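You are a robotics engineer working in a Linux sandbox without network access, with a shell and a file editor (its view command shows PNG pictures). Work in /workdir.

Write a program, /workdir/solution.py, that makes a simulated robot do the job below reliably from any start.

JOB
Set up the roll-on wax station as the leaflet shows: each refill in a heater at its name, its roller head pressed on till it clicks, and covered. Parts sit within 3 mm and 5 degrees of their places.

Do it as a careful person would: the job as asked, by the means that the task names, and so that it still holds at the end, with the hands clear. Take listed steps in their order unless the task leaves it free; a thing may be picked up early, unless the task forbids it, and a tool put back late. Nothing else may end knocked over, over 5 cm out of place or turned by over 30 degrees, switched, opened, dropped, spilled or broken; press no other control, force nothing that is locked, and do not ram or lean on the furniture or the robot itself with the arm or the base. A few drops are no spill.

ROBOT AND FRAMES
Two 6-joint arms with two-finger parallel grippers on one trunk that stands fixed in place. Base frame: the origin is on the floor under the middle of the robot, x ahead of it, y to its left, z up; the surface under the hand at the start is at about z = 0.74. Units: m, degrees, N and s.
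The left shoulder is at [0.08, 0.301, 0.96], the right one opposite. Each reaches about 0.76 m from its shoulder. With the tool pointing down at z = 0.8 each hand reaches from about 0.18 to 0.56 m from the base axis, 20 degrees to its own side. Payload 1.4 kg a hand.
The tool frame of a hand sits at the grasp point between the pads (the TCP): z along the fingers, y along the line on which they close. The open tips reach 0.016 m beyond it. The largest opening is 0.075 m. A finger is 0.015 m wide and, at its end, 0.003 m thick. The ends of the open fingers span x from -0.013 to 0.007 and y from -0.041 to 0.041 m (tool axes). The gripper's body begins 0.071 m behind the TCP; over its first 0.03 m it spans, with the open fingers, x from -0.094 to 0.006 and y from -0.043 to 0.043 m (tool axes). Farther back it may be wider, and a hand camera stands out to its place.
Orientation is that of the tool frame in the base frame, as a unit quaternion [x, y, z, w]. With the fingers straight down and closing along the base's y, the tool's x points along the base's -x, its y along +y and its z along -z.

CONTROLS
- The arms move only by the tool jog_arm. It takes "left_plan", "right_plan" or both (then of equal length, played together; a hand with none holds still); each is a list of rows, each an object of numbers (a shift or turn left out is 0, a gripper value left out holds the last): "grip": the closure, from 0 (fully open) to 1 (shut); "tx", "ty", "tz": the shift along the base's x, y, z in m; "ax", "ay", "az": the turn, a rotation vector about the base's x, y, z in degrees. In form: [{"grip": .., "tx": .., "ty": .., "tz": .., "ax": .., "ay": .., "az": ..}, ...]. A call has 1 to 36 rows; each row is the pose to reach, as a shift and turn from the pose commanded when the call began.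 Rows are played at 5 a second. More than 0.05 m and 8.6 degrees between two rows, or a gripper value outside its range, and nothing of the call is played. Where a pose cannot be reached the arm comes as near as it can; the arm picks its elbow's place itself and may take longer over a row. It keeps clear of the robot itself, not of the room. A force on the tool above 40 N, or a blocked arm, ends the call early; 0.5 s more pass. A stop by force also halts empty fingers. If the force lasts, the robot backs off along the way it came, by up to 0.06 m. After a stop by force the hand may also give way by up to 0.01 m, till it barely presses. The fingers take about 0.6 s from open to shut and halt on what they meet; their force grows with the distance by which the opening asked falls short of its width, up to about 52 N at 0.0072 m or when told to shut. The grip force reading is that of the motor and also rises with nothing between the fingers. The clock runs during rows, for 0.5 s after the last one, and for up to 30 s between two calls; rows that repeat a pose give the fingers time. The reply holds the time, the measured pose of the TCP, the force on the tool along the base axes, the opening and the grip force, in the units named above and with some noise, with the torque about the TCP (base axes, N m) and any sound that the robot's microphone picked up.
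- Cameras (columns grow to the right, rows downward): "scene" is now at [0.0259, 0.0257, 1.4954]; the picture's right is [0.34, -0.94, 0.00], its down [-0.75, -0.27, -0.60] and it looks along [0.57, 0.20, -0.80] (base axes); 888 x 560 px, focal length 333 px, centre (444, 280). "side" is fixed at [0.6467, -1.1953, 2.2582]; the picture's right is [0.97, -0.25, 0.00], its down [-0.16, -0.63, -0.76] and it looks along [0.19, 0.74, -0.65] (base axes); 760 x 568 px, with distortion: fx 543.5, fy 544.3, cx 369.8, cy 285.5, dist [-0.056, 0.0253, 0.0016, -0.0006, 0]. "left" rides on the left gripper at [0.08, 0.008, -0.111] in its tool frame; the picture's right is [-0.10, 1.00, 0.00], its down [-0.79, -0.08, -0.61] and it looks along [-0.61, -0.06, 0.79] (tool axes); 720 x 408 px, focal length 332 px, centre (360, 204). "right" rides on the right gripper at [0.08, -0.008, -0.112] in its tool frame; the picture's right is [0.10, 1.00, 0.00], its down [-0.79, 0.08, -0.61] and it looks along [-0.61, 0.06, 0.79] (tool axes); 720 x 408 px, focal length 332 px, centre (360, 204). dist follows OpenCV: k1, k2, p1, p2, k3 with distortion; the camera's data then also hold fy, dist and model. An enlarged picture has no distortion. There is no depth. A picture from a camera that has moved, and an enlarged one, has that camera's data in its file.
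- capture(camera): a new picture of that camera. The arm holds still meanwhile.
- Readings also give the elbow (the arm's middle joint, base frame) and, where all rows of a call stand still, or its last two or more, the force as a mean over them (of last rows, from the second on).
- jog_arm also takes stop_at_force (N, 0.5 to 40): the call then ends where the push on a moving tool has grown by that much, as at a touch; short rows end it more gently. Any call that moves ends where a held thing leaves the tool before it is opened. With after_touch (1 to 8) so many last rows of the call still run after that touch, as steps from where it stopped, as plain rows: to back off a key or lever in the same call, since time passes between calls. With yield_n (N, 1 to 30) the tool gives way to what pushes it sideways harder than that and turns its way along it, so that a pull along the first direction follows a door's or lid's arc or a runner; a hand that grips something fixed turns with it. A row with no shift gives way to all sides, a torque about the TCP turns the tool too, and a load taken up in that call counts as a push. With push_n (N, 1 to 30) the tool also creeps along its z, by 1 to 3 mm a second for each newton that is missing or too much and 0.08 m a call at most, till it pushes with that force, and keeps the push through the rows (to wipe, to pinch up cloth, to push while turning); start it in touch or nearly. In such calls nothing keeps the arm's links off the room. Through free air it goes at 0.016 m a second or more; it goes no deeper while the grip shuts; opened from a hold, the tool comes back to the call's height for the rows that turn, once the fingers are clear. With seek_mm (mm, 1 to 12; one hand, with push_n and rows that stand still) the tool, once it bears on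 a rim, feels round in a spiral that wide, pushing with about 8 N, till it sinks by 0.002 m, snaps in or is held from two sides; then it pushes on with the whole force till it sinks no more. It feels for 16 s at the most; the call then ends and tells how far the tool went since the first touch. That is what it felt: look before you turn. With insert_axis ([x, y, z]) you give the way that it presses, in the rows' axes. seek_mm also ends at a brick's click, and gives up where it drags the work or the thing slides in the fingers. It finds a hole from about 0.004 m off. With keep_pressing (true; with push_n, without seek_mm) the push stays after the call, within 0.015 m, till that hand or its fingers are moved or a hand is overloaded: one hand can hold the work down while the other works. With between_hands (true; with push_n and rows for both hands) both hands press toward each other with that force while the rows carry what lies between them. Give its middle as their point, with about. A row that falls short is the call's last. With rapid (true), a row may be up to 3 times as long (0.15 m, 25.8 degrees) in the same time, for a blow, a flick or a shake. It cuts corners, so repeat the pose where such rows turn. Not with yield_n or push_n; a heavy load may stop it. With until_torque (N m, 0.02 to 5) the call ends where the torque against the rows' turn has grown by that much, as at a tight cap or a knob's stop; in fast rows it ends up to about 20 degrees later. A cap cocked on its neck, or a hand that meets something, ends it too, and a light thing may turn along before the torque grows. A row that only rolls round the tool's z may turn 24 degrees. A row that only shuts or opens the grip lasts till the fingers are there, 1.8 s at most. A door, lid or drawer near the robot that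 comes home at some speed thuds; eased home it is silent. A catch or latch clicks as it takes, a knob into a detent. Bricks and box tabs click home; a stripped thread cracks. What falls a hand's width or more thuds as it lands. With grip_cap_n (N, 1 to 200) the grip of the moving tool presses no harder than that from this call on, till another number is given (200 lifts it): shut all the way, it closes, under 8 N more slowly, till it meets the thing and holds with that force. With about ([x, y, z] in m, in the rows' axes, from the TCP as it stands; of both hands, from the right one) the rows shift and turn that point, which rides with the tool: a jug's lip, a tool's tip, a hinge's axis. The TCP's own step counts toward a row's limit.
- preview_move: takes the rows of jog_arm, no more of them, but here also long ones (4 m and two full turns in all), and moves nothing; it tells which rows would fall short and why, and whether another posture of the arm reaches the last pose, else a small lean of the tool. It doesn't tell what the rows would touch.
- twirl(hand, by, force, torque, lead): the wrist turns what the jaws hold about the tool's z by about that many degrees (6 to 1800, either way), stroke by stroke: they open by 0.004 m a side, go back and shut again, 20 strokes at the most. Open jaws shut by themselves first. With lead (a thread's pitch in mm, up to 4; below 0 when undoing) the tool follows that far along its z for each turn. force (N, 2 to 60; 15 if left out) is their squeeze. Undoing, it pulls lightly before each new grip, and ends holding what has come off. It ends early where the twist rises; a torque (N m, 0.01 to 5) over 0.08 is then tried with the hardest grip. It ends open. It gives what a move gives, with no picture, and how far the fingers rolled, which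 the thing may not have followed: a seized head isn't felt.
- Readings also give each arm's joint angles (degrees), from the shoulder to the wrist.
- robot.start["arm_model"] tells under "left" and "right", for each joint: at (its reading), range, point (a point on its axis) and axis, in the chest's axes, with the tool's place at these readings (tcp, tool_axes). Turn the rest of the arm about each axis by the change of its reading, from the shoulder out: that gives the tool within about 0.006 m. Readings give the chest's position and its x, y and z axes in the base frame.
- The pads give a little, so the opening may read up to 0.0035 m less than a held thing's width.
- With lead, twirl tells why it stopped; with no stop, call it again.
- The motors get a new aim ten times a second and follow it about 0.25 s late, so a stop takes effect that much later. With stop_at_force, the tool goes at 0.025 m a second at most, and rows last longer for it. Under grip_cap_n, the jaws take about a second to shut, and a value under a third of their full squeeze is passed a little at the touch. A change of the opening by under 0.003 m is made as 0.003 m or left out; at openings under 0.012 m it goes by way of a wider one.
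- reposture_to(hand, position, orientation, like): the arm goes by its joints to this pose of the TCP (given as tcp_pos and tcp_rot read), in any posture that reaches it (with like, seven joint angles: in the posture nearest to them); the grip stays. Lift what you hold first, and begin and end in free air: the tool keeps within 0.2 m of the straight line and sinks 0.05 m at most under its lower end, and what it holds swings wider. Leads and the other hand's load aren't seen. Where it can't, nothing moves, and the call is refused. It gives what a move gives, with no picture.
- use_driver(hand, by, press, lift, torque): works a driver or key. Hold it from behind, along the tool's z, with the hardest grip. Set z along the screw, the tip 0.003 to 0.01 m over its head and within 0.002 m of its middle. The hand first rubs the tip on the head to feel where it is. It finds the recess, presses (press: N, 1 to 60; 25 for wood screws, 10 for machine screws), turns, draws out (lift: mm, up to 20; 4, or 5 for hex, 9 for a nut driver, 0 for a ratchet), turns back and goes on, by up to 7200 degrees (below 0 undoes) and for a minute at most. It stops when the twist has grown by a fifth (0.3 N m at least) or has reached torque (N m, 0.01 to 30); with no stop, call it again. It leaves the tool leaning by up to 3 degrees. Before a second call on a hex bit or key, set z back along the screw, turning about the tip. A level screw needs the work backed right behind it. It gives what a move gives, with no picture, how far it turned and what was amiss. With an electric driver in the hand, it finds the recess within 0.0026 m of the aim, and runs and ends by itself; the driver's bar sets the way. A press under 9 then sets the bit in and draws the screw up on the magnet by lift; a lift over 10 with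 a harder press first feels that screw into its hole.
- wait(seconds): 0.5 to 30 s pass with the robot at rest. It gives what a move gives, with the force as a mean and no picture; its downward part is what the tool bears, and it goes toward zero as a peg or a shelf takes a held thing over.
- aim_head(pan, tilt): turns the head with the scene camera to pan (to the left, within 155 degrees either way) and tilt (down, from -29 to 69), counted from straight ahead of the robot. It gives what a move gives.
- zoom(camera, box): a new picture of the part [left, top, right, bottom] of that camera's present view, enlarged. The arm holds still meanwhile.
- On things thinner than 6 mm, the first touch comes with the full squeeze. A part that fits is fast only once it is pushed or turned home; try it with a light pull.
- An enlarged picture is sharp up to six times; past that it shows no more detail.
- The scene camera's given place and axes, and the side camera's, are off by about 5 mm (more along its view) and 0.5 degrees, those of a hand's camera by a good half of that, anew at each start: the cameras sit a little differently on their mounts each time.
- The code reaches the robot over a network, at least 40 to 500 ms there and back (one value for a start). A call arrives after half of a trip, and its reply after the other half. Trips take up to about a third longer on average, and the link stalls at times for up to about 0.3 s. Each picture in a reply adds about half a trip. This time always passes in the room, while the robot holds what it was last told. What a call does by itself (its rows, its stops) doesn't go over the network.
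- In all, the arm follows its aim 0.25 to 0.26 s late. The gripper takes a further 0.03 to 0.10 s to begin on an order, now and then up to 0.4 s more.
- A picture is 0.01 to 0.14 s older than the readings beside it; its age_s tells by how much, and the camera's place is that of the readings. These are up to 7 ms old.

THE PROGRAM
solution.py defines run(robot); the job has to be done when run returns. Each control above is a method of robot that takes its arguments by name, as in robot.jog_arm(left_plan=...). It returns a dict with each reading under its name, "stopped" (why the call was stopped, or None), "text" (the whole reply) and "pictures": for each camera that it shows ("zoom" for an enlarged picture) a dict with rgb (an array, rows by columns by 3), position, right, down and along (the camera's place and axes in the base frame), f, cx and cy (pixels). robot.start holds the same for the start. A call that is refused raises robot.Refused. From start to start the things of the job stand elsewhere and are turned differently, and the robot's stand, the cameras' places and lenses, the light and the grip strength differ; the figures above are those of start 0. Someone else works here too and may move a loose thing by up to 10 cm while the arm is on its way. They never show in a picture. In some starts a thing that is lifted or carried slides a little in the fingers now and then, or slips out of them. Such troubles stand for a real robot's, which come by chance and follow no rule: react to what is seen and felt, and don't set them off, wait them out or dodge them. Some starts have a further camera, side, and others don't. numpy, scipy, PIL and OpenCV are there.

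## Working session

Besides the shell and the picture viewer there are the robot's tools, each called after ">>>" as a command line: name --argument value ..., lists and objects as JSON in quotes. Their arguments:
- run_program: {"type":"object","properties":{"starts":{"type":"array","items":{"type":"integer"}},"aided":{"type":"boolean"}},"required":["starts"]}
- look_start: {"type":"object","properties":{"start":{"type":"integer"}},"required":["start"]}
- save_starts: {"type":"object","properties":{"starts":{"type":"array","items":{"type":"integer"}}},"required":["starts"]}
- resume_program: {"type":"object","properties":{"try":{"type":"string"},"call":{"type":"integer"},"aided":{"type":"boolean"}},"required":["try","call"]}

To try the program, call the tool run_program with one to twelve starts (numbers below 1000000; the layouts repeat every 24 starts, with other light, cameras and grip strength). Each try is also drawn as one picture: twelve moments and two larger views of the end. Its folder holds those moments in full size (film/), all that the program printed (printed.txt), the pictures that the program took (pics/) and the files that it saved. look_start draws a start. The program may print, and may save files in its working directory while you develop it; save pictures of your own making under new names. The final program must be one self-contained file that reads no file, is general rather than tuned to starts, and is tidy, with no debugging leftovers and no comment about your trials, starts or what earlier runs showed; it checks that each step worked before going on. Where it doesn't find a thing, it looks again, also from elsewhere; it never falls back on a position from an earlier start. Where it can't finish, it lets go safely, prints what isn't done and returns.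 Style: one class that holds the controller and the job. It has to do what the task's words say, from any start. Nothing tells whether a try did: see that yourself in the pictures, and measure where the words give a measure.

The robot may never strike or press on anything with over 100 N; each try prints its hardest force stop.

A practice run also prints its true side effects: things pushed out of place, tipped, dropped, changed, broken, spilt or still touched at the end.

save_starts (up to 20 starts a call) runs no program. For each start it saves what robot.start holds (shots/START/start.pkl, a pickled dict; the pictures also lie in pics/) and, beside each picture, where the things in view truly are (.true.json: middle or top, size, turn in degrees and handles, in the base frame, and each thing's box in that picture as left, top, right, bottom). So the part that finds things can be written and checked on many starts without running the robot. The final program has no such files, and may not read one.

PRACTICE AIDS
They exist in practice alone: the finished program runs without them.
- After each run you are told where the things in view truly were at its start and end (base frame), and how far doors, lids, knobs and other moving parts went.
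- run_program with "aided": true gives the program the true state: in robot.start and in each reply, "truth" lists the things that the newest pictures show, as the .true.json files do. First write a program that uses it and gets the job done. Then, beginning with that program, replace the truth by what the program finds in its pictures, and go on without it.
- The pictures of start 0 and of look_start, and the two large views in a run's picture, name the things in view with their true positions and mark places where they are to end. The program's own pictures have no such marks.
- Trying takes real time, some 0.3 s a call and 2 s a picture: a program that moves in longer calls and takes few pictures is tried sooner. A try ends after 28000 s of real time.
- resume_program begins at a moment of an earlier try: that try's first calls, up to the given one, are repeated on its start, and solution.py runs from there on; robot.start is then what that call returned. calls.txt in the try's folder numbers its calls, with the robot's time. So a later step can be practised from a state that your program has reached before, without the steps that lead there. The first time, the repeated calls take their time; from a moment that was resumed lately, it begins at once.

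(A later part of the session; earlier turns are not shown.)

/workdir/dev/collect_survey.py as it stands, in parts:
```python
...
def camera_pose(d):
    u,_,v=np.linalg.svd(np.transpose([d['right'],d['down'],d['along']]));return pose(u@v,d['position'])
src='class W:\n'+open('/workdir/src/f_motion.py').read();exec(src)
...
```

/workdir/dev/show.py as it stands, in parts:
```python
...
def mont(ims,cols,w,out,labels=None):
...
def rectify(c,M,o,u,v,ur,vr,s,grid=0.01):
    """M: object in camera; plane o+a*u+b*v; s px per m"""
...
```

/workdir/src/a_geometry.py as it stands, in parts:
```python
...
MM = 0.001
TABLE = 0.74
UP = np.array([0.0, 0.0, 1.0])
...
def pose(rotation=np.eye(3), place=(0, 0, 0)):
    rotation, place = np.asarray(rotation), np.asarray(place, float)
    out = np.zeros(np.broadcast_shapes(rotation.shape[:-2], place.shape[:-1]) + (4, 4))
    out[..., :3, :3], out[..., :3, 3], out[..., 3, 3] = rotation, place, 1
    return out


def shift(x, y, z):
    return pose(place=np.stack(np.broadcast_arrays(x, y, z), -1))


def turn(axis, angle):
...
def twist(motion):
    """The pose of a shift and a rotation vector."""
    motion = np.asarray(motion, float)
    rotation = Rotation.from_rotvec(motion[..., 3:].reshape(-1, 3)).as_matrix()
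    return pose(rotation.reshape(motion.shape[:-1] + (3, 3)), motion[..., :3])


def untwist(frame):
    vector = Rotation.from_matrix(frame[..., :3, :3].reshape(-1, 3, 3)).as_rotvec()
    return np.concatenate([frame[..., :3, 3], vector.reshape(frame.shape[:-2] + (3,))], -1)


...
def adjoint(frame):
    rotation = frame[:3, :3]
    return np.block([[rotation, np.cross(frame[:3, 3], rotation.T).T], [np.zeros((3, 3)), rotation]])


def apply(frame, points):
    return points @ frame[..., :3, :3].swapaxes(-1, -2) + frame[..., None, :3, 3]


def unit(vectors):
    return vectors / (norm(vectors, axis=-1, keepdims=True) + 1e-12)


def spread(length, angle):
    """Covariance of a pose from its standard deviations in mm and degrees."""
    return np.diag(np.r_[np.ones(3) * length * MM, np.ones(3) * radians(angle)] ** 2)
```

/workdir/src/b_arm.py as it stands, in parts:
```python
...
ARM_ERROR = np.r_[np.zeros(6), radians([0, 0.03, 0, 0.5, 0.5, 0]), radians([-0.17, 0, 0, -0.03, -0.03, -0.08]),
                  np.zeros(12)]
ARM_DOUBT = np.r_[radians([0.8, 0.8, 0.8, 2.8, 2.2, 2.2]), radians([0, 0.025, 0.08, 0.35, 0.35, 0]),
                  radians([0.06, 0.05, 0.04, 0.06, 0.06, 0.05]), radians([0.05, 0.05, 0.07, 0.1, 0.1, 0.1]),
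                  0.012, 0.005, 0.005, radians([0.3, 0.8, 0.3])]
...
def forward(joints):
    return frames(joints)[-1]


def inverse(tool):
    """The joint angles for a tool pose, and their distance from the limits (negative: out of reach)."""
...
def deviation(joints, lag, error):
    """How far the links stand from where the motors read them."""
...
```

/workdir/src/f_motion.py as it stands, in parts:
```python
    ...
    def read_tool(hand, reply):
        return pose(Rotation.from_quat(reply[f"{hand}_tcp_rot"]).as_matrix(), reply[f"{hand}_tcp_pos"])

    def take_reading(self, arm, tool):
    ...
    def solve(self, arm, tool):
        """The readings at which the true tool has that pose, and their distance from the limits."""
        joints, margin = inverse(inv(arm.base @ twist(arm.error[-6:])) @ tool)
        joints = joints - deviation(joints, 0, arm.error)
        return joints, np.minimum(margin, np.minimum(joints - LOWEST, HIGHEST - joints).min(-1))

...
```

View /tmp/g.png

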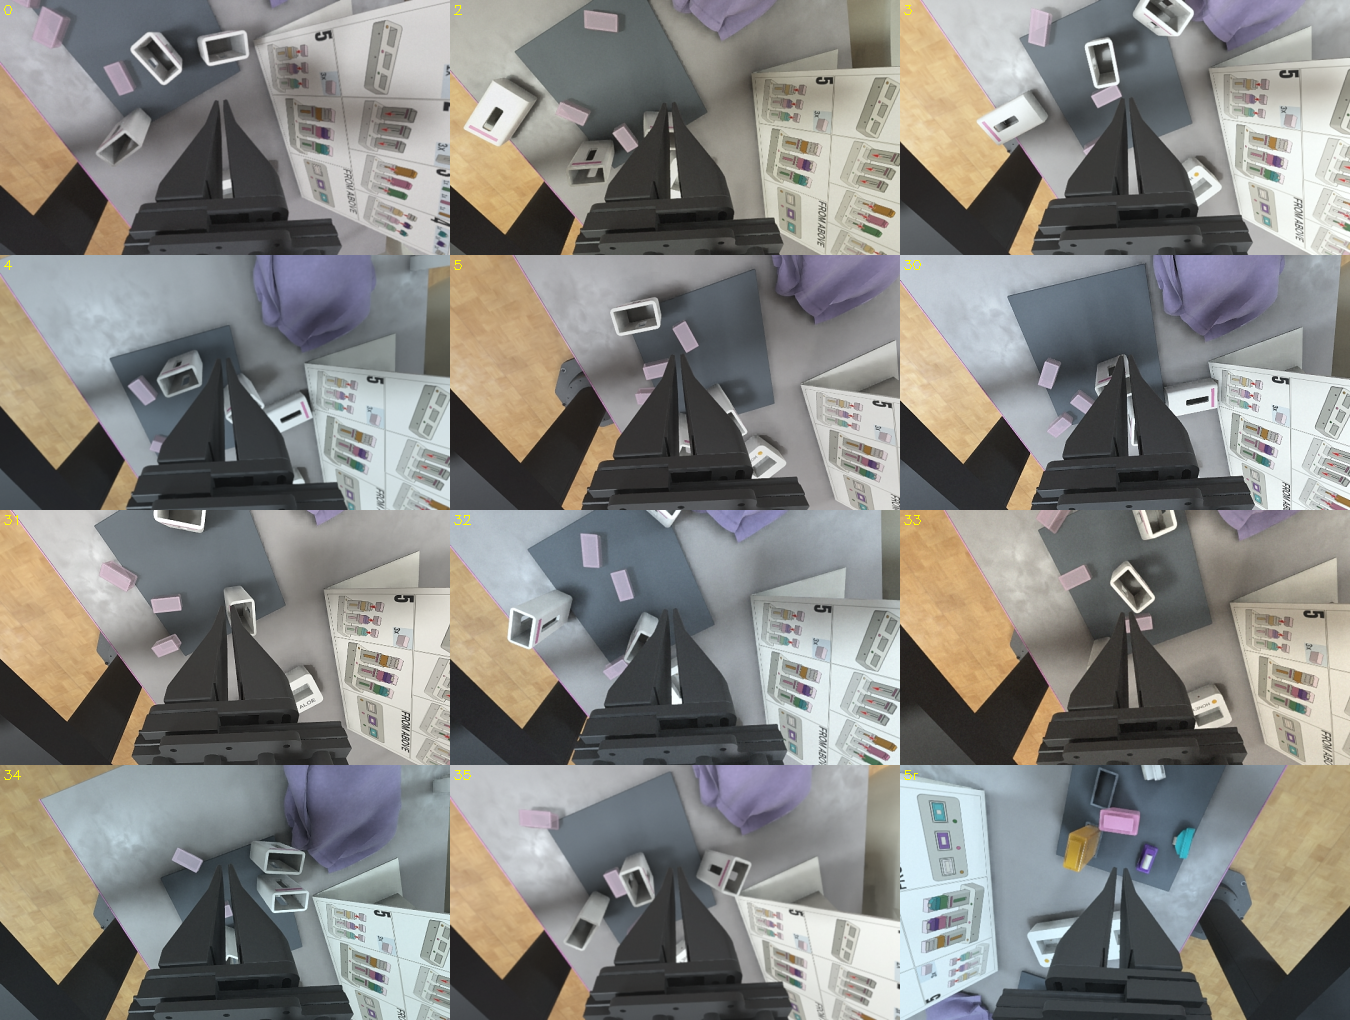

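```bash
cd /workdir/src; cat > c_shapes.py <<'E'
# The things, drawn as convex solids and flat marks. Each stands on the middle of its foot.

def ring(length, width, radius, z, x=0, y=0, facets=3):
    """A rounded rectangle at the height z."""
    angle = (np.arange(4)[:, None] + np.linspace(0, 1, facets + 1 if radius else 1)) * np.pi / 2
    signs = np.array([[[1], [-1], [-1], [1]], [[1], [1], [-1], [-1]]])
    return np.stack([x + signs[0] * (length / 2 - radius) + radius * np.cos(angle),
                     y + signs[1] * (width / 2 - radius) + radius * np.sin(angle), z + 0 * angle], -1).reshape(-1, 3)


def disc(radius, z, x=0, y=0, facets=16):
    angle = np.arange(facets) * 2 * np.pi / facets
    return np.stack([x + radius * np.cos(angle), y + radius * np.sin(angle), z + 0 * angle], -1)


def facing(outline):
    return unit(np.cross(outline - outline.mean(0), np.roll(outline, -1, 0) - outline).sum(0))


def solid_edges(rings):
    """Start, end and the two faces' normals of each edge of the solid that the rings span."""
    here = np.array(rings, float)
    ahead = np.roll(here, -1, 1)
    walls = unit(np.cross(ahead[1:] - here[:-1], here[1:] - ahead[:-1]))
    foot, top = (np.broadcast_to(normal, here[:1].shape) for normal in (-facing(here[0]), facing(here[-1])))
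    faces = np.concatenate([foot, walls, top])
    return np.concatenate([np.stack([here, ahead, faces[:-1], faces[1:]], 2).reshape(-1, 4, 3),
                           np.stack([here[:-1], here[1:], walls, np.roll(walls, 1, 1)], 2).reshape(-1, 4, 3)])


def mark_edges(outline):
    normal = np.broadcast_to(facing(outline), outline.shape)
    return np.stack([outline, np.roll(outline, -1, 0), normal, normal], 1)


def hull(corners):
    return np.unique(ConvexHull(corners).equations.round(6), axis=0)


def box(low, high):
    low, high = np.array(low, float), np.array(high, float)
    return pose(place=(low + high) / 2), (high - low) / 2


def model(solids, marks=(), step=2.0, rests=((0, 0),), symmetric=True, boxes=None):
    """Edge points, hulls and bounds of a thing; rests are the (axis, angle) of the ways it can lie."""
    edges = np.concatenate([solid_edges(solid) for solid in solids] + [mark_edges(mark) for mark in marks])
    run = edges[:, 1] - edges[:, 0]
    counts = np.maximum(np.round(norm(run, axis=1) / step), norm(run, axis=1) > 0.5).astype(int)
    edge = np.repeat(np.arange(len(edges)), counts)
    along = np.concatenate([(np.arange(count) + 0.5) / count for count in counts if count])
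    normals = edges[edge, 2:]
    bend = (normals[:, 0] * normals[:, 1]).sum(1)
    pieces = [np.reshape(solid, (-1, 3)) * MM for solid in solids]
    corners = np.vstack(pieces)
    frame, half = box(corners.min(0), corners.max(0))
    grid = np.reshape(np.meshgrid(*[np.linspace(-size, size, int(size / 0.012) + 2) for size in half]), (3, -1)).T
    lying = [turn(2, radians(yaw)) @ turn(axis, radians(angle)) for axis, angle in rests
             for yaw in np.arange(0, 180 if symmetric and angle % 180 == 0 else 360, 7.5)]
    return Record(points=(edges[edge, 0] + along[:, None] * run[edge]) * MM, tangents=unit(run)[edge], normals=normals,
                  sharp=(bend < 0.6) | (edge >= len(edges) - sum(map(len, marks))), step=step * MM,
                  hulls=[hull(piece) for piece in pieces], corners=corners, middle=frame[:3, 3], half=half,
                  boxes=boxes or [(frame, half)], skin=frame[:3, 3] + grid, lying=np.array(lying))


def on_both_faces(outline):
    """Stands an outline that was drawn flat on the two wide faces, at its z from the middle."""
    return [outline[:, [0, 2, 1]] * [-side, side, 1] for side in (1, -1)]


def head_model(top, roller):
    return model([[ring(49, 25, 2.3, z) for z in (0, 11.4)],
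                  [ring(length, 16.3, 0, z) for length, z in ((40.6, 11.4), (40.6, 16.9), (top, 23.6))],
                  [disc(5.5, x, 0, 24.4)[:, [2, 0, 1]] for x in (-roller / 2, roller / 2)]],
                 [ring(37, 16, 0, 0)[::-1]], 1.2, ((0, 0), (0, 108), (0, 126), (0, 143), (1, 90)))


@lru_cache(64)
def finger_model(opening):
    """The two fingers in the tool's frame, with the rails behind them as a third hull."""
    half = opening / MM / 2
    tips = [[ring(7 - edge, thickness, 0, z, (7 + edge) / 2, side * (half + thickness / 2))
             for z, edge, thickness in ((-12, -26, 8), (16, -1, 3))] for side in (1, -1)]
    shape = model(tips, step=1.0)
    outline = ((17, -2, 4), (-50, -92, 28), (-70, -92, 28))
    shape.hulls = [hull(np.array([(x, side * (half + y), z) for z, edge, thickness in outline for x in (edge, 8)
                                  for y in (-0.5, thickness)]) * MM) for side in (1, -1)]
    shape.hulls.append(hull(np.vstack([ring(102, 150, 0, z, -42) for z in (-59, -100)]) * MM))
    return shape


BAYS = (-85, 0, 85)
ANY_SIDE = ((0, 0), (0, 90), (1, 90), (0, 180))
SHEET = shift(0, 0, 0.002) @ turn(0, radians(63))
SHAPES = {
    "dock": model([[ring(260, 96, 12, z, facets=6) for z in (0, 38)]],
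                  [ring(60.5, 36.5, 0, 38, x, 6) for x in BAYS] + [disc(5.5, 38, x - 25, -30, 8) for x in BAYS],
                  3.0, symmetric=False),
    "board": model([[ring(270, 230, 0, z) for z in (0, 8)]], step=5.0),
    "leaflet": model([[apply(SHEET, ring(420, 297, 0, z, 0, 148.5)) for z in (-2, 0)]], step=6.0, symmetric=False,
                     boxes=[(SHEET @ shift(0, 0.1485, -0.06), np.array([0.21, 0.1485, 0.06]))]),
    "sleeve": model([[ring(59, 35, 5.8, z, facets=4) for z in (0, 100)]],
                    [ring(50.2, 26.2, 0, 100)] + on_both_faces(ring(13.4, 44, 2.3, 17.5, 0, 59.6, 2))
                    + on_both_faces(ring(44, 5.7, 0, 17.5, 0, 90)), rests=ANY_SIDE),
    "refill": model([[ring(49 - 2 * cut, 25 - 2 * cut, 2.5 - cut / 2, z)
                      for cut, z in ((0, 0), (0, 109.4), (0.7, 111.1), (2.4, 111.8))],
                     [ring(36, 15, 1.3, z) for z in (111.8, 118.6)]], rests=ANY_SIDE[:3]),
    "wide head": head_model(39.7, 36),
    "medium head": head_model(28, 24),
    "narrow head": head_model(16.6, 12),
    "cover": model([[ring(48.8, 24.9, 0, z) for z in (0, 23.8)]], step=1.5),
}


E
cat > d_picture.py <<'E'
# Matching the models to pictures. A view is a thing's pose in the camera's frame.

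def camera_pose(data):
    left, _, right = np.linalg.svd(np.transpose([data["right"], data["down"], data["along"]]))
    return pose(left @ right, data["position"])


def make_picture(rgb, focal, centre):
    """A picture with its brightness, redness and yellowness on a logarithmic scale."""
    mix = np.array([[0.3, 1.0, 0.4], [0.5, -1.0, 0.4], [0.2, 0.0, -0.8]], "f4")
    tone = cv2.GaussianBlur(np.log(rgb.astype("f4") + 25) @ mix, (0, 0), 0.7)
    return Record(rgb=rgb, tone=tone, focal=focal, centre=np.array(centre), size=np.array(rgb.shape[1::-1]))


def project(picture, points):
    return picture.focal * points[..., :2] / np.maximum(points[..., 2:], 0.01) + picture.centre


def within(picture, pixels, border=4):
    return ((pixels > border) & (pixels < picture.size - border)).all(-1)


def hidden(planes, eye, points, slack):
    """Which lines of sight pass through the convex hull."""
    near, far = planes[:, :3] @ eye + planes[:, 3] + slack, points @ planes[:, :3].T + planes[:, 3] + slack
    crossing = near / (near - far + 1e-12)
    enters, leaves = np.where(near > 0, crossing, 0).max(1), np.where(far > 0, crossing, 1).min(1)
    return ~((near > 0) & (far > 0)).any(1) & (enters < leaves)


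def own_edges(shape, view):
    """The edge points that would show with nothing else in the way."""
    eye = -view[:3, 3] @ view[:3, :3]
    turned = (unit(eye - shape.points)[:, None] * shape.normals).sum(2)
    index = np.flatnonzero((turned.prod(1) < 0) | (shape.sharp & (turned.min(1) > 0.1)))
    if len(shape.hulls) > 1 and shape.half[2] > 0.0145:
        for planes in shape.hulls:
            index = index[~hidden(planes, eye, shape.points[index], 0.2 * MM)]
    return index


def unblocked(points, blockers):
    """Which points, given in the camera's frame, lie behind none of the (hulls, view) blockers."""
    free = np.ones(len(points), bool)
    for hulls, view in blockers:
        back = inv(view)
        for planes in hulls:
            free &= ~hidden(planes, back[:3, 3], apply(back, points), -0.8 * MM)
    return free


def trace(picture, shape, view, index):
    """Edge points in the camera's frame, their pixels and the directions across the edges."""
    points, tangents = apply(view, shape.points[index]), shape.tangents[index] @ view[:3, :3].T
    along = unit(tangents[:, :2] - points[:, :2] / points[:, 2:] * tangents[:, 2:])
    return points, project(picture, points), along[:, ::-1] * [1, -1]


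def profiles(picture, pixels, across, reach):
    """Places and strengths of the picture's edges on short lines across the model's edges."""
    steps = np.arange(-reach - 2, reach + 3)
    tone = 0
    for aside in (-1.5, 0, 1.5):
        line = ((pixels + aside * across[:, ::-1] * [1, -1])[:, None] + steps[:, None] * across[:, None]).astype("f4")
        tone = tone + cv2.remap(picture.tone, line, None, cv2.INTER_LINEAR, borderMode=cv2.BORDER_REPLICATE) / 3
    slope = norm(tone[:, 2:] - tone[:, :-2], axis=2)
    before, here, after = slope[:, :-2], slope[:, 1:-1], slope[:, 2:]
    peak = (here > before) & (here >= after) & (here > 0.02)
    places = steps[2:-2] + peak * 0.5 * (before - after) / np.minimum(before - 2 * here + after, -1e-9)
    return places, peak * here ** 2 / (here ** 2 + 0.06 ** 2) * (0.5 + 0.5 * here / (here + 0.25))


def match(picture, shape, view, leeway, expected, doubt, blockers):
    """Fits a shape to the edges, from within leeway of view, with a prior (expected, doubt) on its pose."""
    prior, draws = inv(doubt), np.random.default_rng(0).normal(0, 1.3, (6, 1500))
    for stage, width in enumerate((2.5, 2.5, 1.5, 1.0, 0.9)):
        if stage < 3:
            every = own_edges(shape, view)
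            points = apply(view, shape.points[every])
            index = every[within(picture, project(picture, points)) & unblocked(points, blockers)]
            if len(index) < 20:
                return None
        points, pixels, across = trace(picture, shape, view, index)
        pull = np.c_[across, -(across * points[:, :2]).sum(1) / points[:, 2]] * picture.focal / points[:, 2:]
        pull = pull @ view[:3, :3]
        slopes = np.c_[pull, np.cross(shape.points[index], pull)]
        if stage == 0:
            trials = np.linalg.cholesky(leeway) @ draws
            moves = slopes @ trials
            if moves.std() > 1.5:
                reach = int(min(3 * moves.std() + 3, 40))
                merit = cv2.GaussianBlur(profiles(picture, pixels, across, reach)[1], (0, 1), 1 + moves.std() / 8)
                found = np.take_along_axis(merit, np.clip(np.rint(moves).astype(int) + reach, 0, 2 * reach), 1)
                view = view @ twist(trials[:, np.argmax(found.mean(0) * (1 - 0.004 * (draws ** 2).sum(0)))])
            continue
        places, strengths = profiles(picture, pixels, across, int(2.5 * width) + 2)
        worth = min(1, shape.step * picture.focal / points[:, 2].mean() / 5) / width ** 2
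        astray, step = untwist(inv(expected) @ view), np.zeros(6)
        for _ in range(3):
            votes = strengths * np.exp(-0.5 * ((places - (slopes @ step)[:, None]) / width) ** 2)
            support = votes.sum(1) / (votes.sum(1) + 0.15)
            weighted = slopes.T * support * worth
            information = weighted @ slopes + prior
            step = np.linalg.solve(information, weighted @ ((votes * places).sum(1) / (votes.sum(1) + 1e-9))
                                   - prior @ astray)
        view = view @ twist(step)
    astray = untwist(inv(expected) @ view)
    return Record(view=view, doubt=inv(information), support=support.mean() / 0.85, shown=len(index) / len(every),
                  surprise=np.sqrt(astray @ prior @ astray), pixels=pixels, each=support)


def silhouette(picture, shape, view):
    """The mask of the pixels that a thing covers."""
    mask = np.zeros(picture.size[::-1], "u1")
    corners = apply(view, shape.corners)
    if corners[:, 2].min() > 0.01:
        outline = cv2.convexHull(np.rint(np.clip(project(picture, corners), -5000, 5000) * 8).astype("i4"))
        cv2.fillConvexPoly(mask, outline, 1, shift=3)
    return mask


def edge_maps(tone):
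    """For eight directions, how clearly an edge runs across each near every pixel."""
    along_x, along_y = cv2.Sobel(tone, -1, 1, 0) / 4, cv2.Sobel(tone, -1, 0, 1) / 4
    xx, yy, xy = (cv2.GaussianBlur(product.sum(2), (0, 0), 0.6)
                  for product in (along_x ** 2, along_y ** 2, along_x * along_y))
    maps = [np.maximum((xx - yy) * np.cos(angle) + 2 * xy * np.sin(angle), 0) / (xx + yy + 0.12 ** 2)
            for angle in np.arange(8) * np.pi / 4]
    return np.array([cv2.GaussianBlur(layer.astype("f4") ** 2, (0, 0), 0.9) for layer in maps])


def sweep(picture, camera, shape, colour, seed, count):
    """The best places for a shape that lies somewhere under the seed pixel, over all the ways it can lie."""
    ray = unit(np.r_[seed - picture.centre, picture.focal])
    axes = Rotation.align_vectors([ray], [UP])[0].as_matrix()
    eye, heights = camera @ pose(axes), -apply(shape.lying, shape.corners - shape.middle)[..., 2].min(1)
    if eye[2, 2] > -0.2:
        return []
    depths = (TABLE + 0.004 + heights - eye[2, 3]) / eye[2, 2]
    focal, reach, half = 27 * depths.min() / norm(shape.half), 18, 64
    close = Record(focal=focal, centre=np.full(2, half - 0.5), size=np.full(2, 2 * half))
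    lenses = [np.c_[np.eye(3, 2) * f, np.r_[c, 1]] for f, c in ((picture.focal, picture.centre),
                                                                (3 * focal, np.full(2, 3 * half - 0.5)))]
    layers = cv2.warpPerspective(np.dstack([picture.tone, colour]), lenses[1] @ axes.T @ inv(lenses[0]),
                                 (6 * half, 6 * half), borderMode=cv2.BORDER_REPLICATE)
    layers = cv2.resize(layers, (2 * half, 2 * half), interpolation=cv2.INTER_AREA)
    maps = np.concatenate([edge_maps(layers[..., :3]), layers[None, ..., 3]])
    windows = np.lib.stride_tricks.sliding_window_view(maps, (2 * reach + 1,) * 2, (1, 2))
    found = []
    for lying, depth in zip(shape.lying, depths):
        view = shift(0, 0, depth) @ pose(eye[:3, :3].T) @ lying @ pose(place=-shape.middle)
        index = own_edges(shape, view)
        _, pixels, across = trace(close, shape, view, index[::len(index) // 70 + 1])
        layer = np.rint(np.arctan2(across[:, 1], across[:, 0]) * 8 / np.pi).astype(int) % 8
        rim = project(close, apply(view, shape.skin))
        inner = np.vstack([pixels[::2], rim[::len(rim) // 20 + 1]])
        (u, v), (inner_u, inner_v) = (np.clip(np.rint(spots).astype(int) - reach, 0, 2 * (half - reach) - 1).T
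                                      for spots in (pixels, half + 0.72 * (inner - half)))
        score = windows[layer, v, u].mean(0) * (0.1 + windows[8, inner_v, inner_u].mean(0))
        down, right = np.unravel_index(score.argmax(), score.shape)
        sight = eye[:3, :3] @ [right - reach, down - reach, focal]
        middle = eye[:3, 3] + sight * depth * eye[2, 2] / sight[2]
        found.append((score.max(), pose(place=middle) @ lying @ pose(place=-shape.middle)))
    best = []
    for score, place in sorted(found, key=lambda entry: -entry[0]):
        if all(norm(apply(place, shape.skin) - apply(other, shape.skin), axis=1).max() > 0.35 * norm(shape.half[:2])
               for other in best):
            best.append(place)
            if len(best) == count:
                break
    return best


def distance(centres, radii, boxes):
    """For each row of balls, the least gap to any of the boxes."""
    gap = np.ones(len(centres))
    low, high = centres.min((0, 1)), centres.max((0, 1))
    for frame, half in boxes:
        if norm(frame[:3, 3] - np.clip(frame[:3, 3], low, high)) < norm(half) + 0.1:
            beyond = abs((centres - frame[:3, 3]) @ frame[:3, :3]) - half
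            outside = np.sqrt((np.maximum(beyond, 0) ** 2).sum(-1))
            gap = np.minimum(gap, (outside + np.minimum(beyond.max(-1), 0) - radii).min(-1))
    return gap


E
cat > e_filter.py <<'E'
    # What is where

    def new_node(self, parent, local, doubt, **fields):
        """A frame that hangs on an arm, on another node or (None) on the table, with its place in the filter."""
        return Record(parent=parent, local=local, slots=self.new_slots(doubt), key=object(), **fields)

    def new_slots(self, doubt):
        first = len(self.covariance)
        self.covariance = np.pad(self.covariance, (0, len(doubt)))
        self.covariance[first:, first:] = doubt
        return np.arange(first, first + len(doubt))

    def other(self, arm):
        return self.arms[arm is self.arms[0]]

    @staticmethod
    def true_tool(arm, joints, lag=0, error=None):
        error = arm.error if error is None else error
        return arm.base @ twist(error[..., -6:]) @ forward(joints + deviation(joints, lag, error))

    def where(self, node):
        if node is None:
            return np.eye(4)
        if node in self.arms:
            return self.true_tool(node, node.joints, node.command - node.joints)
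        return self.where(node.parent) @ node.local

    def sensitivity(self, node):
        """How the node's pose, in its own axes, changes with the filter's state."""
        slopes = np.zeros((6, len(self.covariance)))
        if node in self.arms:
            nudged = self.true_tool(node, node.joints, node.command - node.joints,
                                    node.error + 1e-5 * np.eye(len(node.error)))
            slopes[:, node.slots] = untwist(inv(self.where(node)) @ nudged).T / 1e-5
        elif node is not None:
            slopes = adjoint(inv(node.local)) @ self.sensitivity(node.parent)
            slopes[:, node.slots] += np.eye(6)
        return slopes

    def relative(self, node, reference):
        """The node's pose seen from the reference, and its sensitivity."""
        view = inv(self.where(reference)) @ self.where(node)
        return view, self.sensitivity(node) - adjoint(inv(view)) @ self.sensitivity(reference)

    def absorb(self, node, reference, view, doubt, noise):
        """Takes in that the node, give or take the noise, has this pose and doubt seen from the reference."""
        expected, slopes = self.relative(node, reference)
        shared = self.covariance @ slopes.T
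        weight = inv(slopes @ shared + noise)
        wanted = view @ twist(-noise @ weight @ untwist(inv(expected) @ view))
        gain = shared @ inv(slopes @ shared + 1e-14 * np.eye(6))
        for _ in range(2):
            change = gain @ untwist(inv(self.where(node)) @ self.where(reference) @ wanted)
            for arm in self.arms:
                arm.error += change[arm.slots]
            for each in self.things + [arm.camera for arm in self.arms]:
                each.local = each.local @ twist(change[each.slots])
        self.covariance -= shared @ (weight - weight @ doubt @ weight) @ shared.T
        self.covariance = (self.covariance + self.covariance.T) / 2

    def assume(self, node, reference, view, noise):
        """Takes in a measured or known pose of the node."""
        expected, slopes = self.relative(node, reference)
        prior = slopes @ self.covariance @ slopes.T + 1e-14 * np.eye(6)
        doubt = inv(inv(prior) + inv(noise))
        self.absorb(node, reference, expected @ twist(doubt @ inv(noise) @ untwist(inv(expected) @ view)), doubt,
                    1e-14 * np.eye(6))

    def put(self, thing, parent, local, doubt):
        """Forgets what was known of the thing's place, and gives it a new one."""
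        thing.parent, thing.local = parent, local
        self.covariance[thing.slots] = self.covariance[:, thing.slots] = 0
        self.loosen(thing, doubt)

    def loosen(self, thing, doubt):
        self.covariance[np.ix_(thing.slots, thing.slots)] += doubt

E
cat > /workdir/dev/off0.py <<'E'
"""offline harness: estimator with truth-seeded things"""
import pickle,sys,time
S='/workdir/src/'
exec(''.join(open(S+f).read() for f in ('a_geometry.py','b_arm.py','c_shapes.py','d_picture.py')))
exec('class W:\n'+open(S+'e_filter.py').read()+open(S+'f_motion.py').read())
sys.path.insert(0,'/workdir/dev');from show import mont
np.set_printoptions(precision=2,suppress=True,linewidth=200)
def kind_of(n):
    for k in ('dock','sleeve','refill','cover','board'):
        if k in n: return k
    for k in ('wide','medium','narrow'):
        if k in n: return k+' head'
def truth_poses(t):
    h=t['size'][2]/2;a=radians(t['tilt']);Y=shift(*t['centre'])@turn(2,radians(t['yaw']))
    if t['tilt']==0: return [Y@shift(0,0,-h)]
    return [Y@turn(ax,s*a)@shift(0,0,-h) for ax,s in ((0,1),(0,-1),(1,1),(1,-1))]
def overlay(pic,fits,scale=1):
    im=cv2.resize(pic.rgb,None,fx=scale,fy=scale,interpolation=cv2.INTER_CUBIC)
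    for f in fits:
        for p,e in zip((f.pixels+.5)*scale-.5,f.each): cv2.circle(im,(int(p[0]*16),int(p[1]*16)),9,(0,255,0) if e>.5 else (255,0,0),-1,cv2.LINE_AA,4)
    return im
class D(W):
    def __init__(s,start):
        s.arms=[];s.things=[];s.covariance=np.zeros((0,0))
        for name,side in (('left',1),('right',-1)):
            base=shift(0.06,0.3*side,0.96);T=s.read_tool(name,start);q=inverse(inv(base)@T)[0]
            a=Record(key=object(),name=name,base=base,joints=q,command=q.copy(),error=ARM_ERROR.copy(),slots=s.new_slots(np.diag(ARM_DOUBT**2)),opening=0.075,load=None,side=side)
            a.camera=s.new_node(a,inv(T)@camera_pose(start['pictures'][name]),spread(np.array([2,2,3]),0.25));s.arms.append(a)
    def load(s,l):
        a=s.arms[l['cam']=='right'];c=l['pic'];s.take_reading(a,camera_pose(c)@inv(a.mount if hasattr(a,'mount') else a.__dict__.setdefault('mount',a.camera.local)))
        a.command=l['command'];a.opening=l['opening'];return a,make_picture(c['rgb'],c['f'],[c['cx']-.5,c['cy']-.5])
    def blockers(s,a,thing):
        back=inv(s.where(a.camera))
        return [(finger_model(round(a.opening,3)).hulls,back@s.where(a))]+[(t.shape.hulls,back@s.where(t)) for t in s.things if t is not thing and t.kind!='board']
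    def track(s,a,pic,t,guess=None,leeway=None):
        view,J=s.relative(t,a.camera);noise=spread(0.15,np.degrees(0.00015/norm(t.shape.half)));doubt=J@s.covariance@J.T+noise
        f=match(pic,t.shape,view if guess is None else guess,doubt if leeway is None else leeway,view,doubt,s.blockers(a,t))
        if f: f.noise=noise
        return f
RUNS=['009_start1']+[f'010_start{k}' for k in (0,2,3,4,5,30,31,32,33,34,35)]
E
cat > /workdir/dev/off1.py <<'E'
exec(open('/workdir/dev/off0.py').read())
out={}
for run in RUNS:
    d=pickle.load(open(f'/workdir/runs/{run}/log.pkl','rb'));s=D(d['start']);T={}
    for l in d['log']:
        for t in l['truth']:
            if kind_of(t['name']) and 'gift' not in t['name']: T[t['name'],tuple(t['centre'])]=t
    for t in sorted(T.values(),key=lambda t:-np.prod(t['size'])-('dock' in t['name'])):
        k=kind_of(t['name']);P=truth_poses(t)
        s.things.append(s.new_node(None,P[0],spread(0.6,0.6),kind=k,name=t['name'],shape=SHAPES[k],alts=P))
    rec=[];ims=[];t0=time.time();line=[]
    for l in d['log']:
        a,pic=s.load(l);fits=[]
        if not hasattr(a,'cal'):
            a.cal=1;t=s.things[0];C=s.where(a.camera);seed=project(pic,apply(inv(C)@t.local,t.shape.middle[None]))[0]
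            white=np.clip((pic.tone[...,0]-np.median(pic.tone[...,0])-.1)*5,0,1)
            F=[s.track(a,pic,t,inv(C)@P,spread(4,3)) for P in sweep(pic,C,t.shape,white,seed,5)]
            F=[f for f in F if f and f.surprise<6];f=max(F,key=lambda f:f.support*f.shown**.3);line.append('cal %.2f %.2f %.1f'%(f.support,f.shown,f.surprise))
            s.absorb(t,a.camera,f.view,f.doubt,f.noise)
        for t in s.things:
            if len(t.alts)>1:
                F=[]
                for P in t.alts: t.local=P;F.append(s.track(a,pic,t))
                sc=[f.support if f and f.shown>.7 else 0 for f in F];t.local=t.alts[int(np.argmax(sc))]
                if max(sc)>0.7: t.alts=[t.local]
                else: continue
            f=s.track(a,pic,t)
            if f:
                fits.append(f);rec.append(dict(kind=t.kind,name=t.name,support=f.support,shown=f.shown,surprise=f.surprise,view=f.view,n=[x is l for x in d['log']].index(True),tag=l['tag']))
                if f.support>0.6 and f.surprise<6: s.absorb(t,a.camera,f.view,f.doubt,f.noise)
        l['C']=s.where(a.camera);l['tool']=s.where(a);ims.append(overlay(pic,fits))
    out[run]=dict(rec=rec,C=[l['C'] for l in d['log']],tool=[l['tool'] for l in d['log']],things=[(t.kind,t.name,t.local) for t in s.things])
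    print(run,line,'%.1fs'%(time.time()-t0),'sup',np.percentile([r['support'] for r in rec],[5,20,50]),'sur',np.percentile([r['surprise'] for r in rec],[50,90,99]),[np.round(untwist(inv(a.mount)@a.camera.local)[:3]*1000,1) for a in s.arms])
    if run==RUNS[0]: mont(ims[:1]+ims[2:3]+ims[8:10],2,720,'/tmp/g.png')
pickle.dump(out,open('/workdir/dev/off1.pkl','wb'))
R=[r for o in out.values() for r in o['rec'] if r['shown']>.5]
for k in SHAPES:
    for tag in ('full','zoom'):
        v=[r['support'] for r in R if r['kind']==k and r['tag']==tag]
        if v: print(k,tag,len(v),np.percentile(v,[2,10,50,90]))
E
cd /workdir; sed -i 's/return Record(parent=parent, local=local, slots=self.new_slots(doubt), key=object(), \*\*fields)/return Record(key=object(), parent=parent, local=local, slots=self.new_slots(doubt), **fields)/' src/e_filter.py; OMP_NUM_THREADS=1 python3 dev/off1.py
```

```text
009_start1 ['cal 0.94 0.50 1.9', 'cal 0.97 0.98 0.8'] 3.0s sup [0.81 0.86 0.9 ] sur [1.17 2.95 6.14] [array([ 1.9, -1. ,  1.3]), array([-0.7, -1.2,  2.2])]
010_start0 ['cal 0.98 0.74 1.7', 'cal 0.96 0.79 1.1'] 4.3s sup [0.68 0.83 0.92] sur [1.24 2.49 3.64] [array([2.4, 0.6, 0.9]), array([-1.3, -0.5,  1.7])]
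010_start2 ['cal 0.96 0.89 2.5', 'cal 0.97 0.89 2.2'] 4.3s sup [0.72 0.83 0.92] sur [1.54 3.43 8.49] [array([ 3.1, -0.1, -2.4]), array([-3. ,  0.3, -1.1])]
010_start3 ['cal 0.95 0.75 1.8', 'cal 0.95 0.57 1.7'] 4.0s sup [0.77 0.84 0.92] sur [1.33 2.51 3.65] [array([-1. ,  2.2,  0.3]), array([-3. , -1.4, -3.1])]
010_start4 ['cal 0.93 0.76 1.9', 'cal 0.97 0.76 1.4'] 3.7s sup [0.76 0.85 0.9 ] sur [1.45 3.06 5.09] [array([ 0.1, -1. ,  0.2]), array([ 4.4, -1.7,  0.4])]
010_start5 ['cal 0.56 0.76 4.5', 'cal 0.96 0.84 1.5'] 3.6s sup [0.1  0.28 0.85] sur [1.74 4.01 5.96] [array([-7.6,  0.7,  2.4]), array([ 2.5, -1.5,  0.9])]
010_start30 ['cal 0.95 0.75 1.3', 'cal 0.97 0.71 1.6'] 3.8s sup [0.76 0.87 0.92] sur [1.25 2.81 3.83] [array([-1.3,  0.6,  0.4]), array([ 1.3, -2.5,  4.4])]
010_start31 ['cal 0.97 0.83 2.1', 'cal 0.95 0.69 2.3'] 4.2s sup [0.75 0.85 0.91] sur [1.3  3.05 5.14] [array([-0.2,  3.5, -0.9]), array([-3.2,  0.5, -1.1])]
010_start32 ['cal 0.97 0.91 2.2', 'cal 0.95 0.83 2.1'] 4.0s sup [0.76 0.83 0.91] sur [1.44 3.13 6.03] [array([ 2.5,  1.6, -2.4]), array([-1.4, -0.9,  4.7])]
010_start33 ['cal 0.50 0.43 5.2', 'cal 0.97 0.72 2.7'] 4.2s sup [0.23 0.43 0.83] sur [2.2  4.77 6.4 ] [array([ 1.7,  3.3, -7.9]), array([-1.8,  0.2, -1.1])]
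010_start34 ['cal 0.94 0.80 1.9', 'cal 0.98 0.64 1.3'] 3.6s sup [0.69 0.85 0.92] sur [1.3  2.95 5.88] [array([0.3, 1.2, 2.7]), array([-2.9, -0.5,  2.6])]
010_start35 ['cal 0.94 0.90 1.3', 'cal 0.98 0.66 1.5'] 4.3s sup [0.67 0.8  0.9 ] sur [1.68 3.19 6.88] [array([-0.8,  0.6, -4.6]), array([-0.2,  2.4,  1.9])]
dock full 52 [0.56 0.92 0.96 0.98]
board full 91 [0.56 0.86 0.92 0.94]
board zoom 1 [0.92 0.92 0.92 0.92]
sleeve full 162 [0.2  0.55 0.91 0.96]
sleeve zoom 18 [0.18 0.52 0.92 0.96]
refill full 154 [0.32 0.83 0.91 0.95]
refill zoom 10 [0.85 0.91 0.94 0.95]
wide head full 46 [0.78 0.8  0.88 0.94]
wide head zoom 30 [0.79 0.82 0.91 0.94]
medium head full 57 [0.72 0.78 0.85 0.93]
medium head zoom 17 [0.87 0.88 0.91 0.94]
narrow head full 51 [0.73 0.75 0.85 0.94]
narrow head zoom 30 [0.69 0.75 0.92 0.96]
cover full 149 [0.26 0.68 0.86 0.96]
cover zoom 66 [0.3  0.64 0.8  0.93]
```

```bash
cd /workdir
cat > dev/off2.py <<'E'
exec(open('/workdir/dev/off0.py').read())
from show import rectify
O=pickle.load(open('/workdir/dev/off1.pkl','rb'))
import collections
ST=collections.defaultdict(list);ims=[]
for run in RUNS:
    o=O[run];d=pickle.load(open(f'/workdir/runs/{run}/log.pkl','rb'))
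    ref={}
    for n,l in enumerate(d['log']):
        if run in('010_start5','010_start33') and l['cam']=='left': continue
        c=l['pic'];pic=make_picture(c['rgb'],c['f'],[c['cx']-.5,c['cy']-.5]);C=o['C'][n]
        t=pic.tone
        if l['cam'] not in ref:
            m=(t[...,0]>np.log(25+70))&(np.hypot(*(t[...,1:]-np.median(t[...,1:].reshape(-1,2),0)).transpose(2,0,1))<0.12)
            ref[l['cam']]=np.median(t[m],0);ST['ref'].append(ref[l['cam']][None])
        t=t-ref[l['cam']]
        allm=sum(silhouette(pic,SHAPES[k],inv(C)@P) for k,_,P in o['things'] if k!='board')
        fm=cv2.dilate((pic.rgb.max(2)<60).astype('u1'),np.ones((15,15)))
        for r in o['rec']:
            if r['n']==n and r['support']>.75 and r['shown']>(.9 if r['kind'] not in('board','dock') else .5):
                m=cv2.erode(silhouette(pic,SHAPES[r['kind']],r['view']),np.ones((5,5)))>0
                m&=(allm<=(r['kind']!='board'))&(fm==0 if r['kind'] in('board','dock') else True)
                if m.sum()>50: ST[r['name'][:12]].append(t[m][::m.sum()//50][:50])
        if l['tag']=='full':
            g=np.stack(np.meshgrid(np.arange(.35,.62,.02),np.arange(-.5,.4,.03),[.74]),-1).reshape(-1,3);u=project(pic,apply(inv(C),g));u=u[within(pic,u)].astype(int)
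            allb=cv2.dilate(sum(silhouette(pic,SHAPES[k],inv(C)@P) for k,_,P in o['things']),np.ones((9,9)))+fm
            u=u[allb[u[:,1],u[:,0]]==0];ST['table'].append(t[u[:,1],u[:,0]])
    if run in ('010_start2','010_start35'):
        n=[i for i,l in enumerate(d['log']) if l['cam']=='right' and l['tag']=='full'][3]
        P=[P for k,nm,P in o['things'] if nm.startswith('right wax')][0]
        ims.append(rectify(d['log'][n]['pic'],inv(o['C'][n])@P,(0,0,.016),(1,0,0),(0,1,0),(-.14,.14),(-.02,.12),2500))
for k,v in ST.items():
    v=np.vstack(v);print('%-13s'%k,len(v),*[np.percentile(v[:,i],[3,15,50,85,97]) for i in range(3)])
mont(ims,2,700,'/tmp/g.png')
import matplotlib;matplotlib.use('Agg')
E
OMP_NUM_THREADS=1 python3 dev/off2.py 2>&1 | tail -20
```

```text
ref           22 [5.   5.05 5.16 5.22 5.27] [-0.07 -0.04  0.    0.02  0.06] [-0.05 -0.03  0.01  0.04  0.07]
right wax st  2300 [-0.67 -0.57 -0.46 -0.37 -0.29] [-0.08 -0.07 -0.06 -0.05  0.  ] [-0.08 -0.07 -0.07 -0.06 -0.03]
left wax sta  2050 [-0.65 -0.54 -0.38 -0.27 -0.11] [-0.08 -0.07 -0.07 -0.05 -0.04] [-0.09 -0.08 -0.08 -0.06 -0.05]
heater sleev  4900 [-0.76 -0.31  0.06  0.33  0.48] [-0.02 -0.01 -0.    0.02  0.14] [-0.03 -0.01  0.    0.02  0.03]
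honey wax re  1900 [-0.64 -0.48 -0.26 -0.09  0.07] [0.16 0.22 0.25 0.27 0.29] [0.25 0.48 0.6  0.7  0.75]
rose wax ref  1350 [-0.55 -0.37 -0.15  0.06  0.17] [0.22 0.3  0.34 0.36 0.38] [-0.02 -0.01 -0.    0.01  0.04]
wide roller   3100 [-0.54 -0.24  0.15  0.3   0.4 ] [-0.02 -0.01 -0.    0.01  0.02] [-0.01 -0.    0.01  0.02  0.04]
medium rolle  2700 [-1.11 -0.84 -0.51 -0.26  0.12] [0.02 0.18 0.3  0.36 0.39] [-0.41 -0.39 -0.34 -0.23  0.02]
narrow rolle  2950 [-0.95 -0.68 -0.34 -0.13  0.07] [-0.9  -0.85 -0.74 -0.54 -0.03] [-0.39 -0.37 -0.32 -0.24  0.01]
table         9924 [-0.63 -0.28 -0.03  0.09  0.18] [-0.02 -0.    0.01  0.02  0.03] [-0.02 -0.01 -0.    0.01  0.03]
roller cover  5750 [-0.29 -0.17  0.11  0.2   0.33] [0.05 0.06 0.08 0.09 0.11] [-0.04 -0.04 -0.03 -0.02 -0.  ]
wax heater d  2500 [-0.37 -0.09  0.26  0.41  0.46] [-0.03 -0.02 -0.01  0.    0.02] [-0.03 -0.01 -0.    0.01  0.04]
aloe wax ref  1600 [-0.75 -0.58 -0.37 -0.15 -0.02] [-0.36 -0.34 -0.3  -0.25 -0.18] [0.03 0.05 0.08 0.09 0.11]
Traceback (most recent call last):
  File "/workdir/dev/off2.py", line 35, in <module>
    import matplotlib;matplotlib.use('Agg')
    ^^^^^^^^^^^^^^^^^
ModuleNotFoundError: No module named 'matplotlib'
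```

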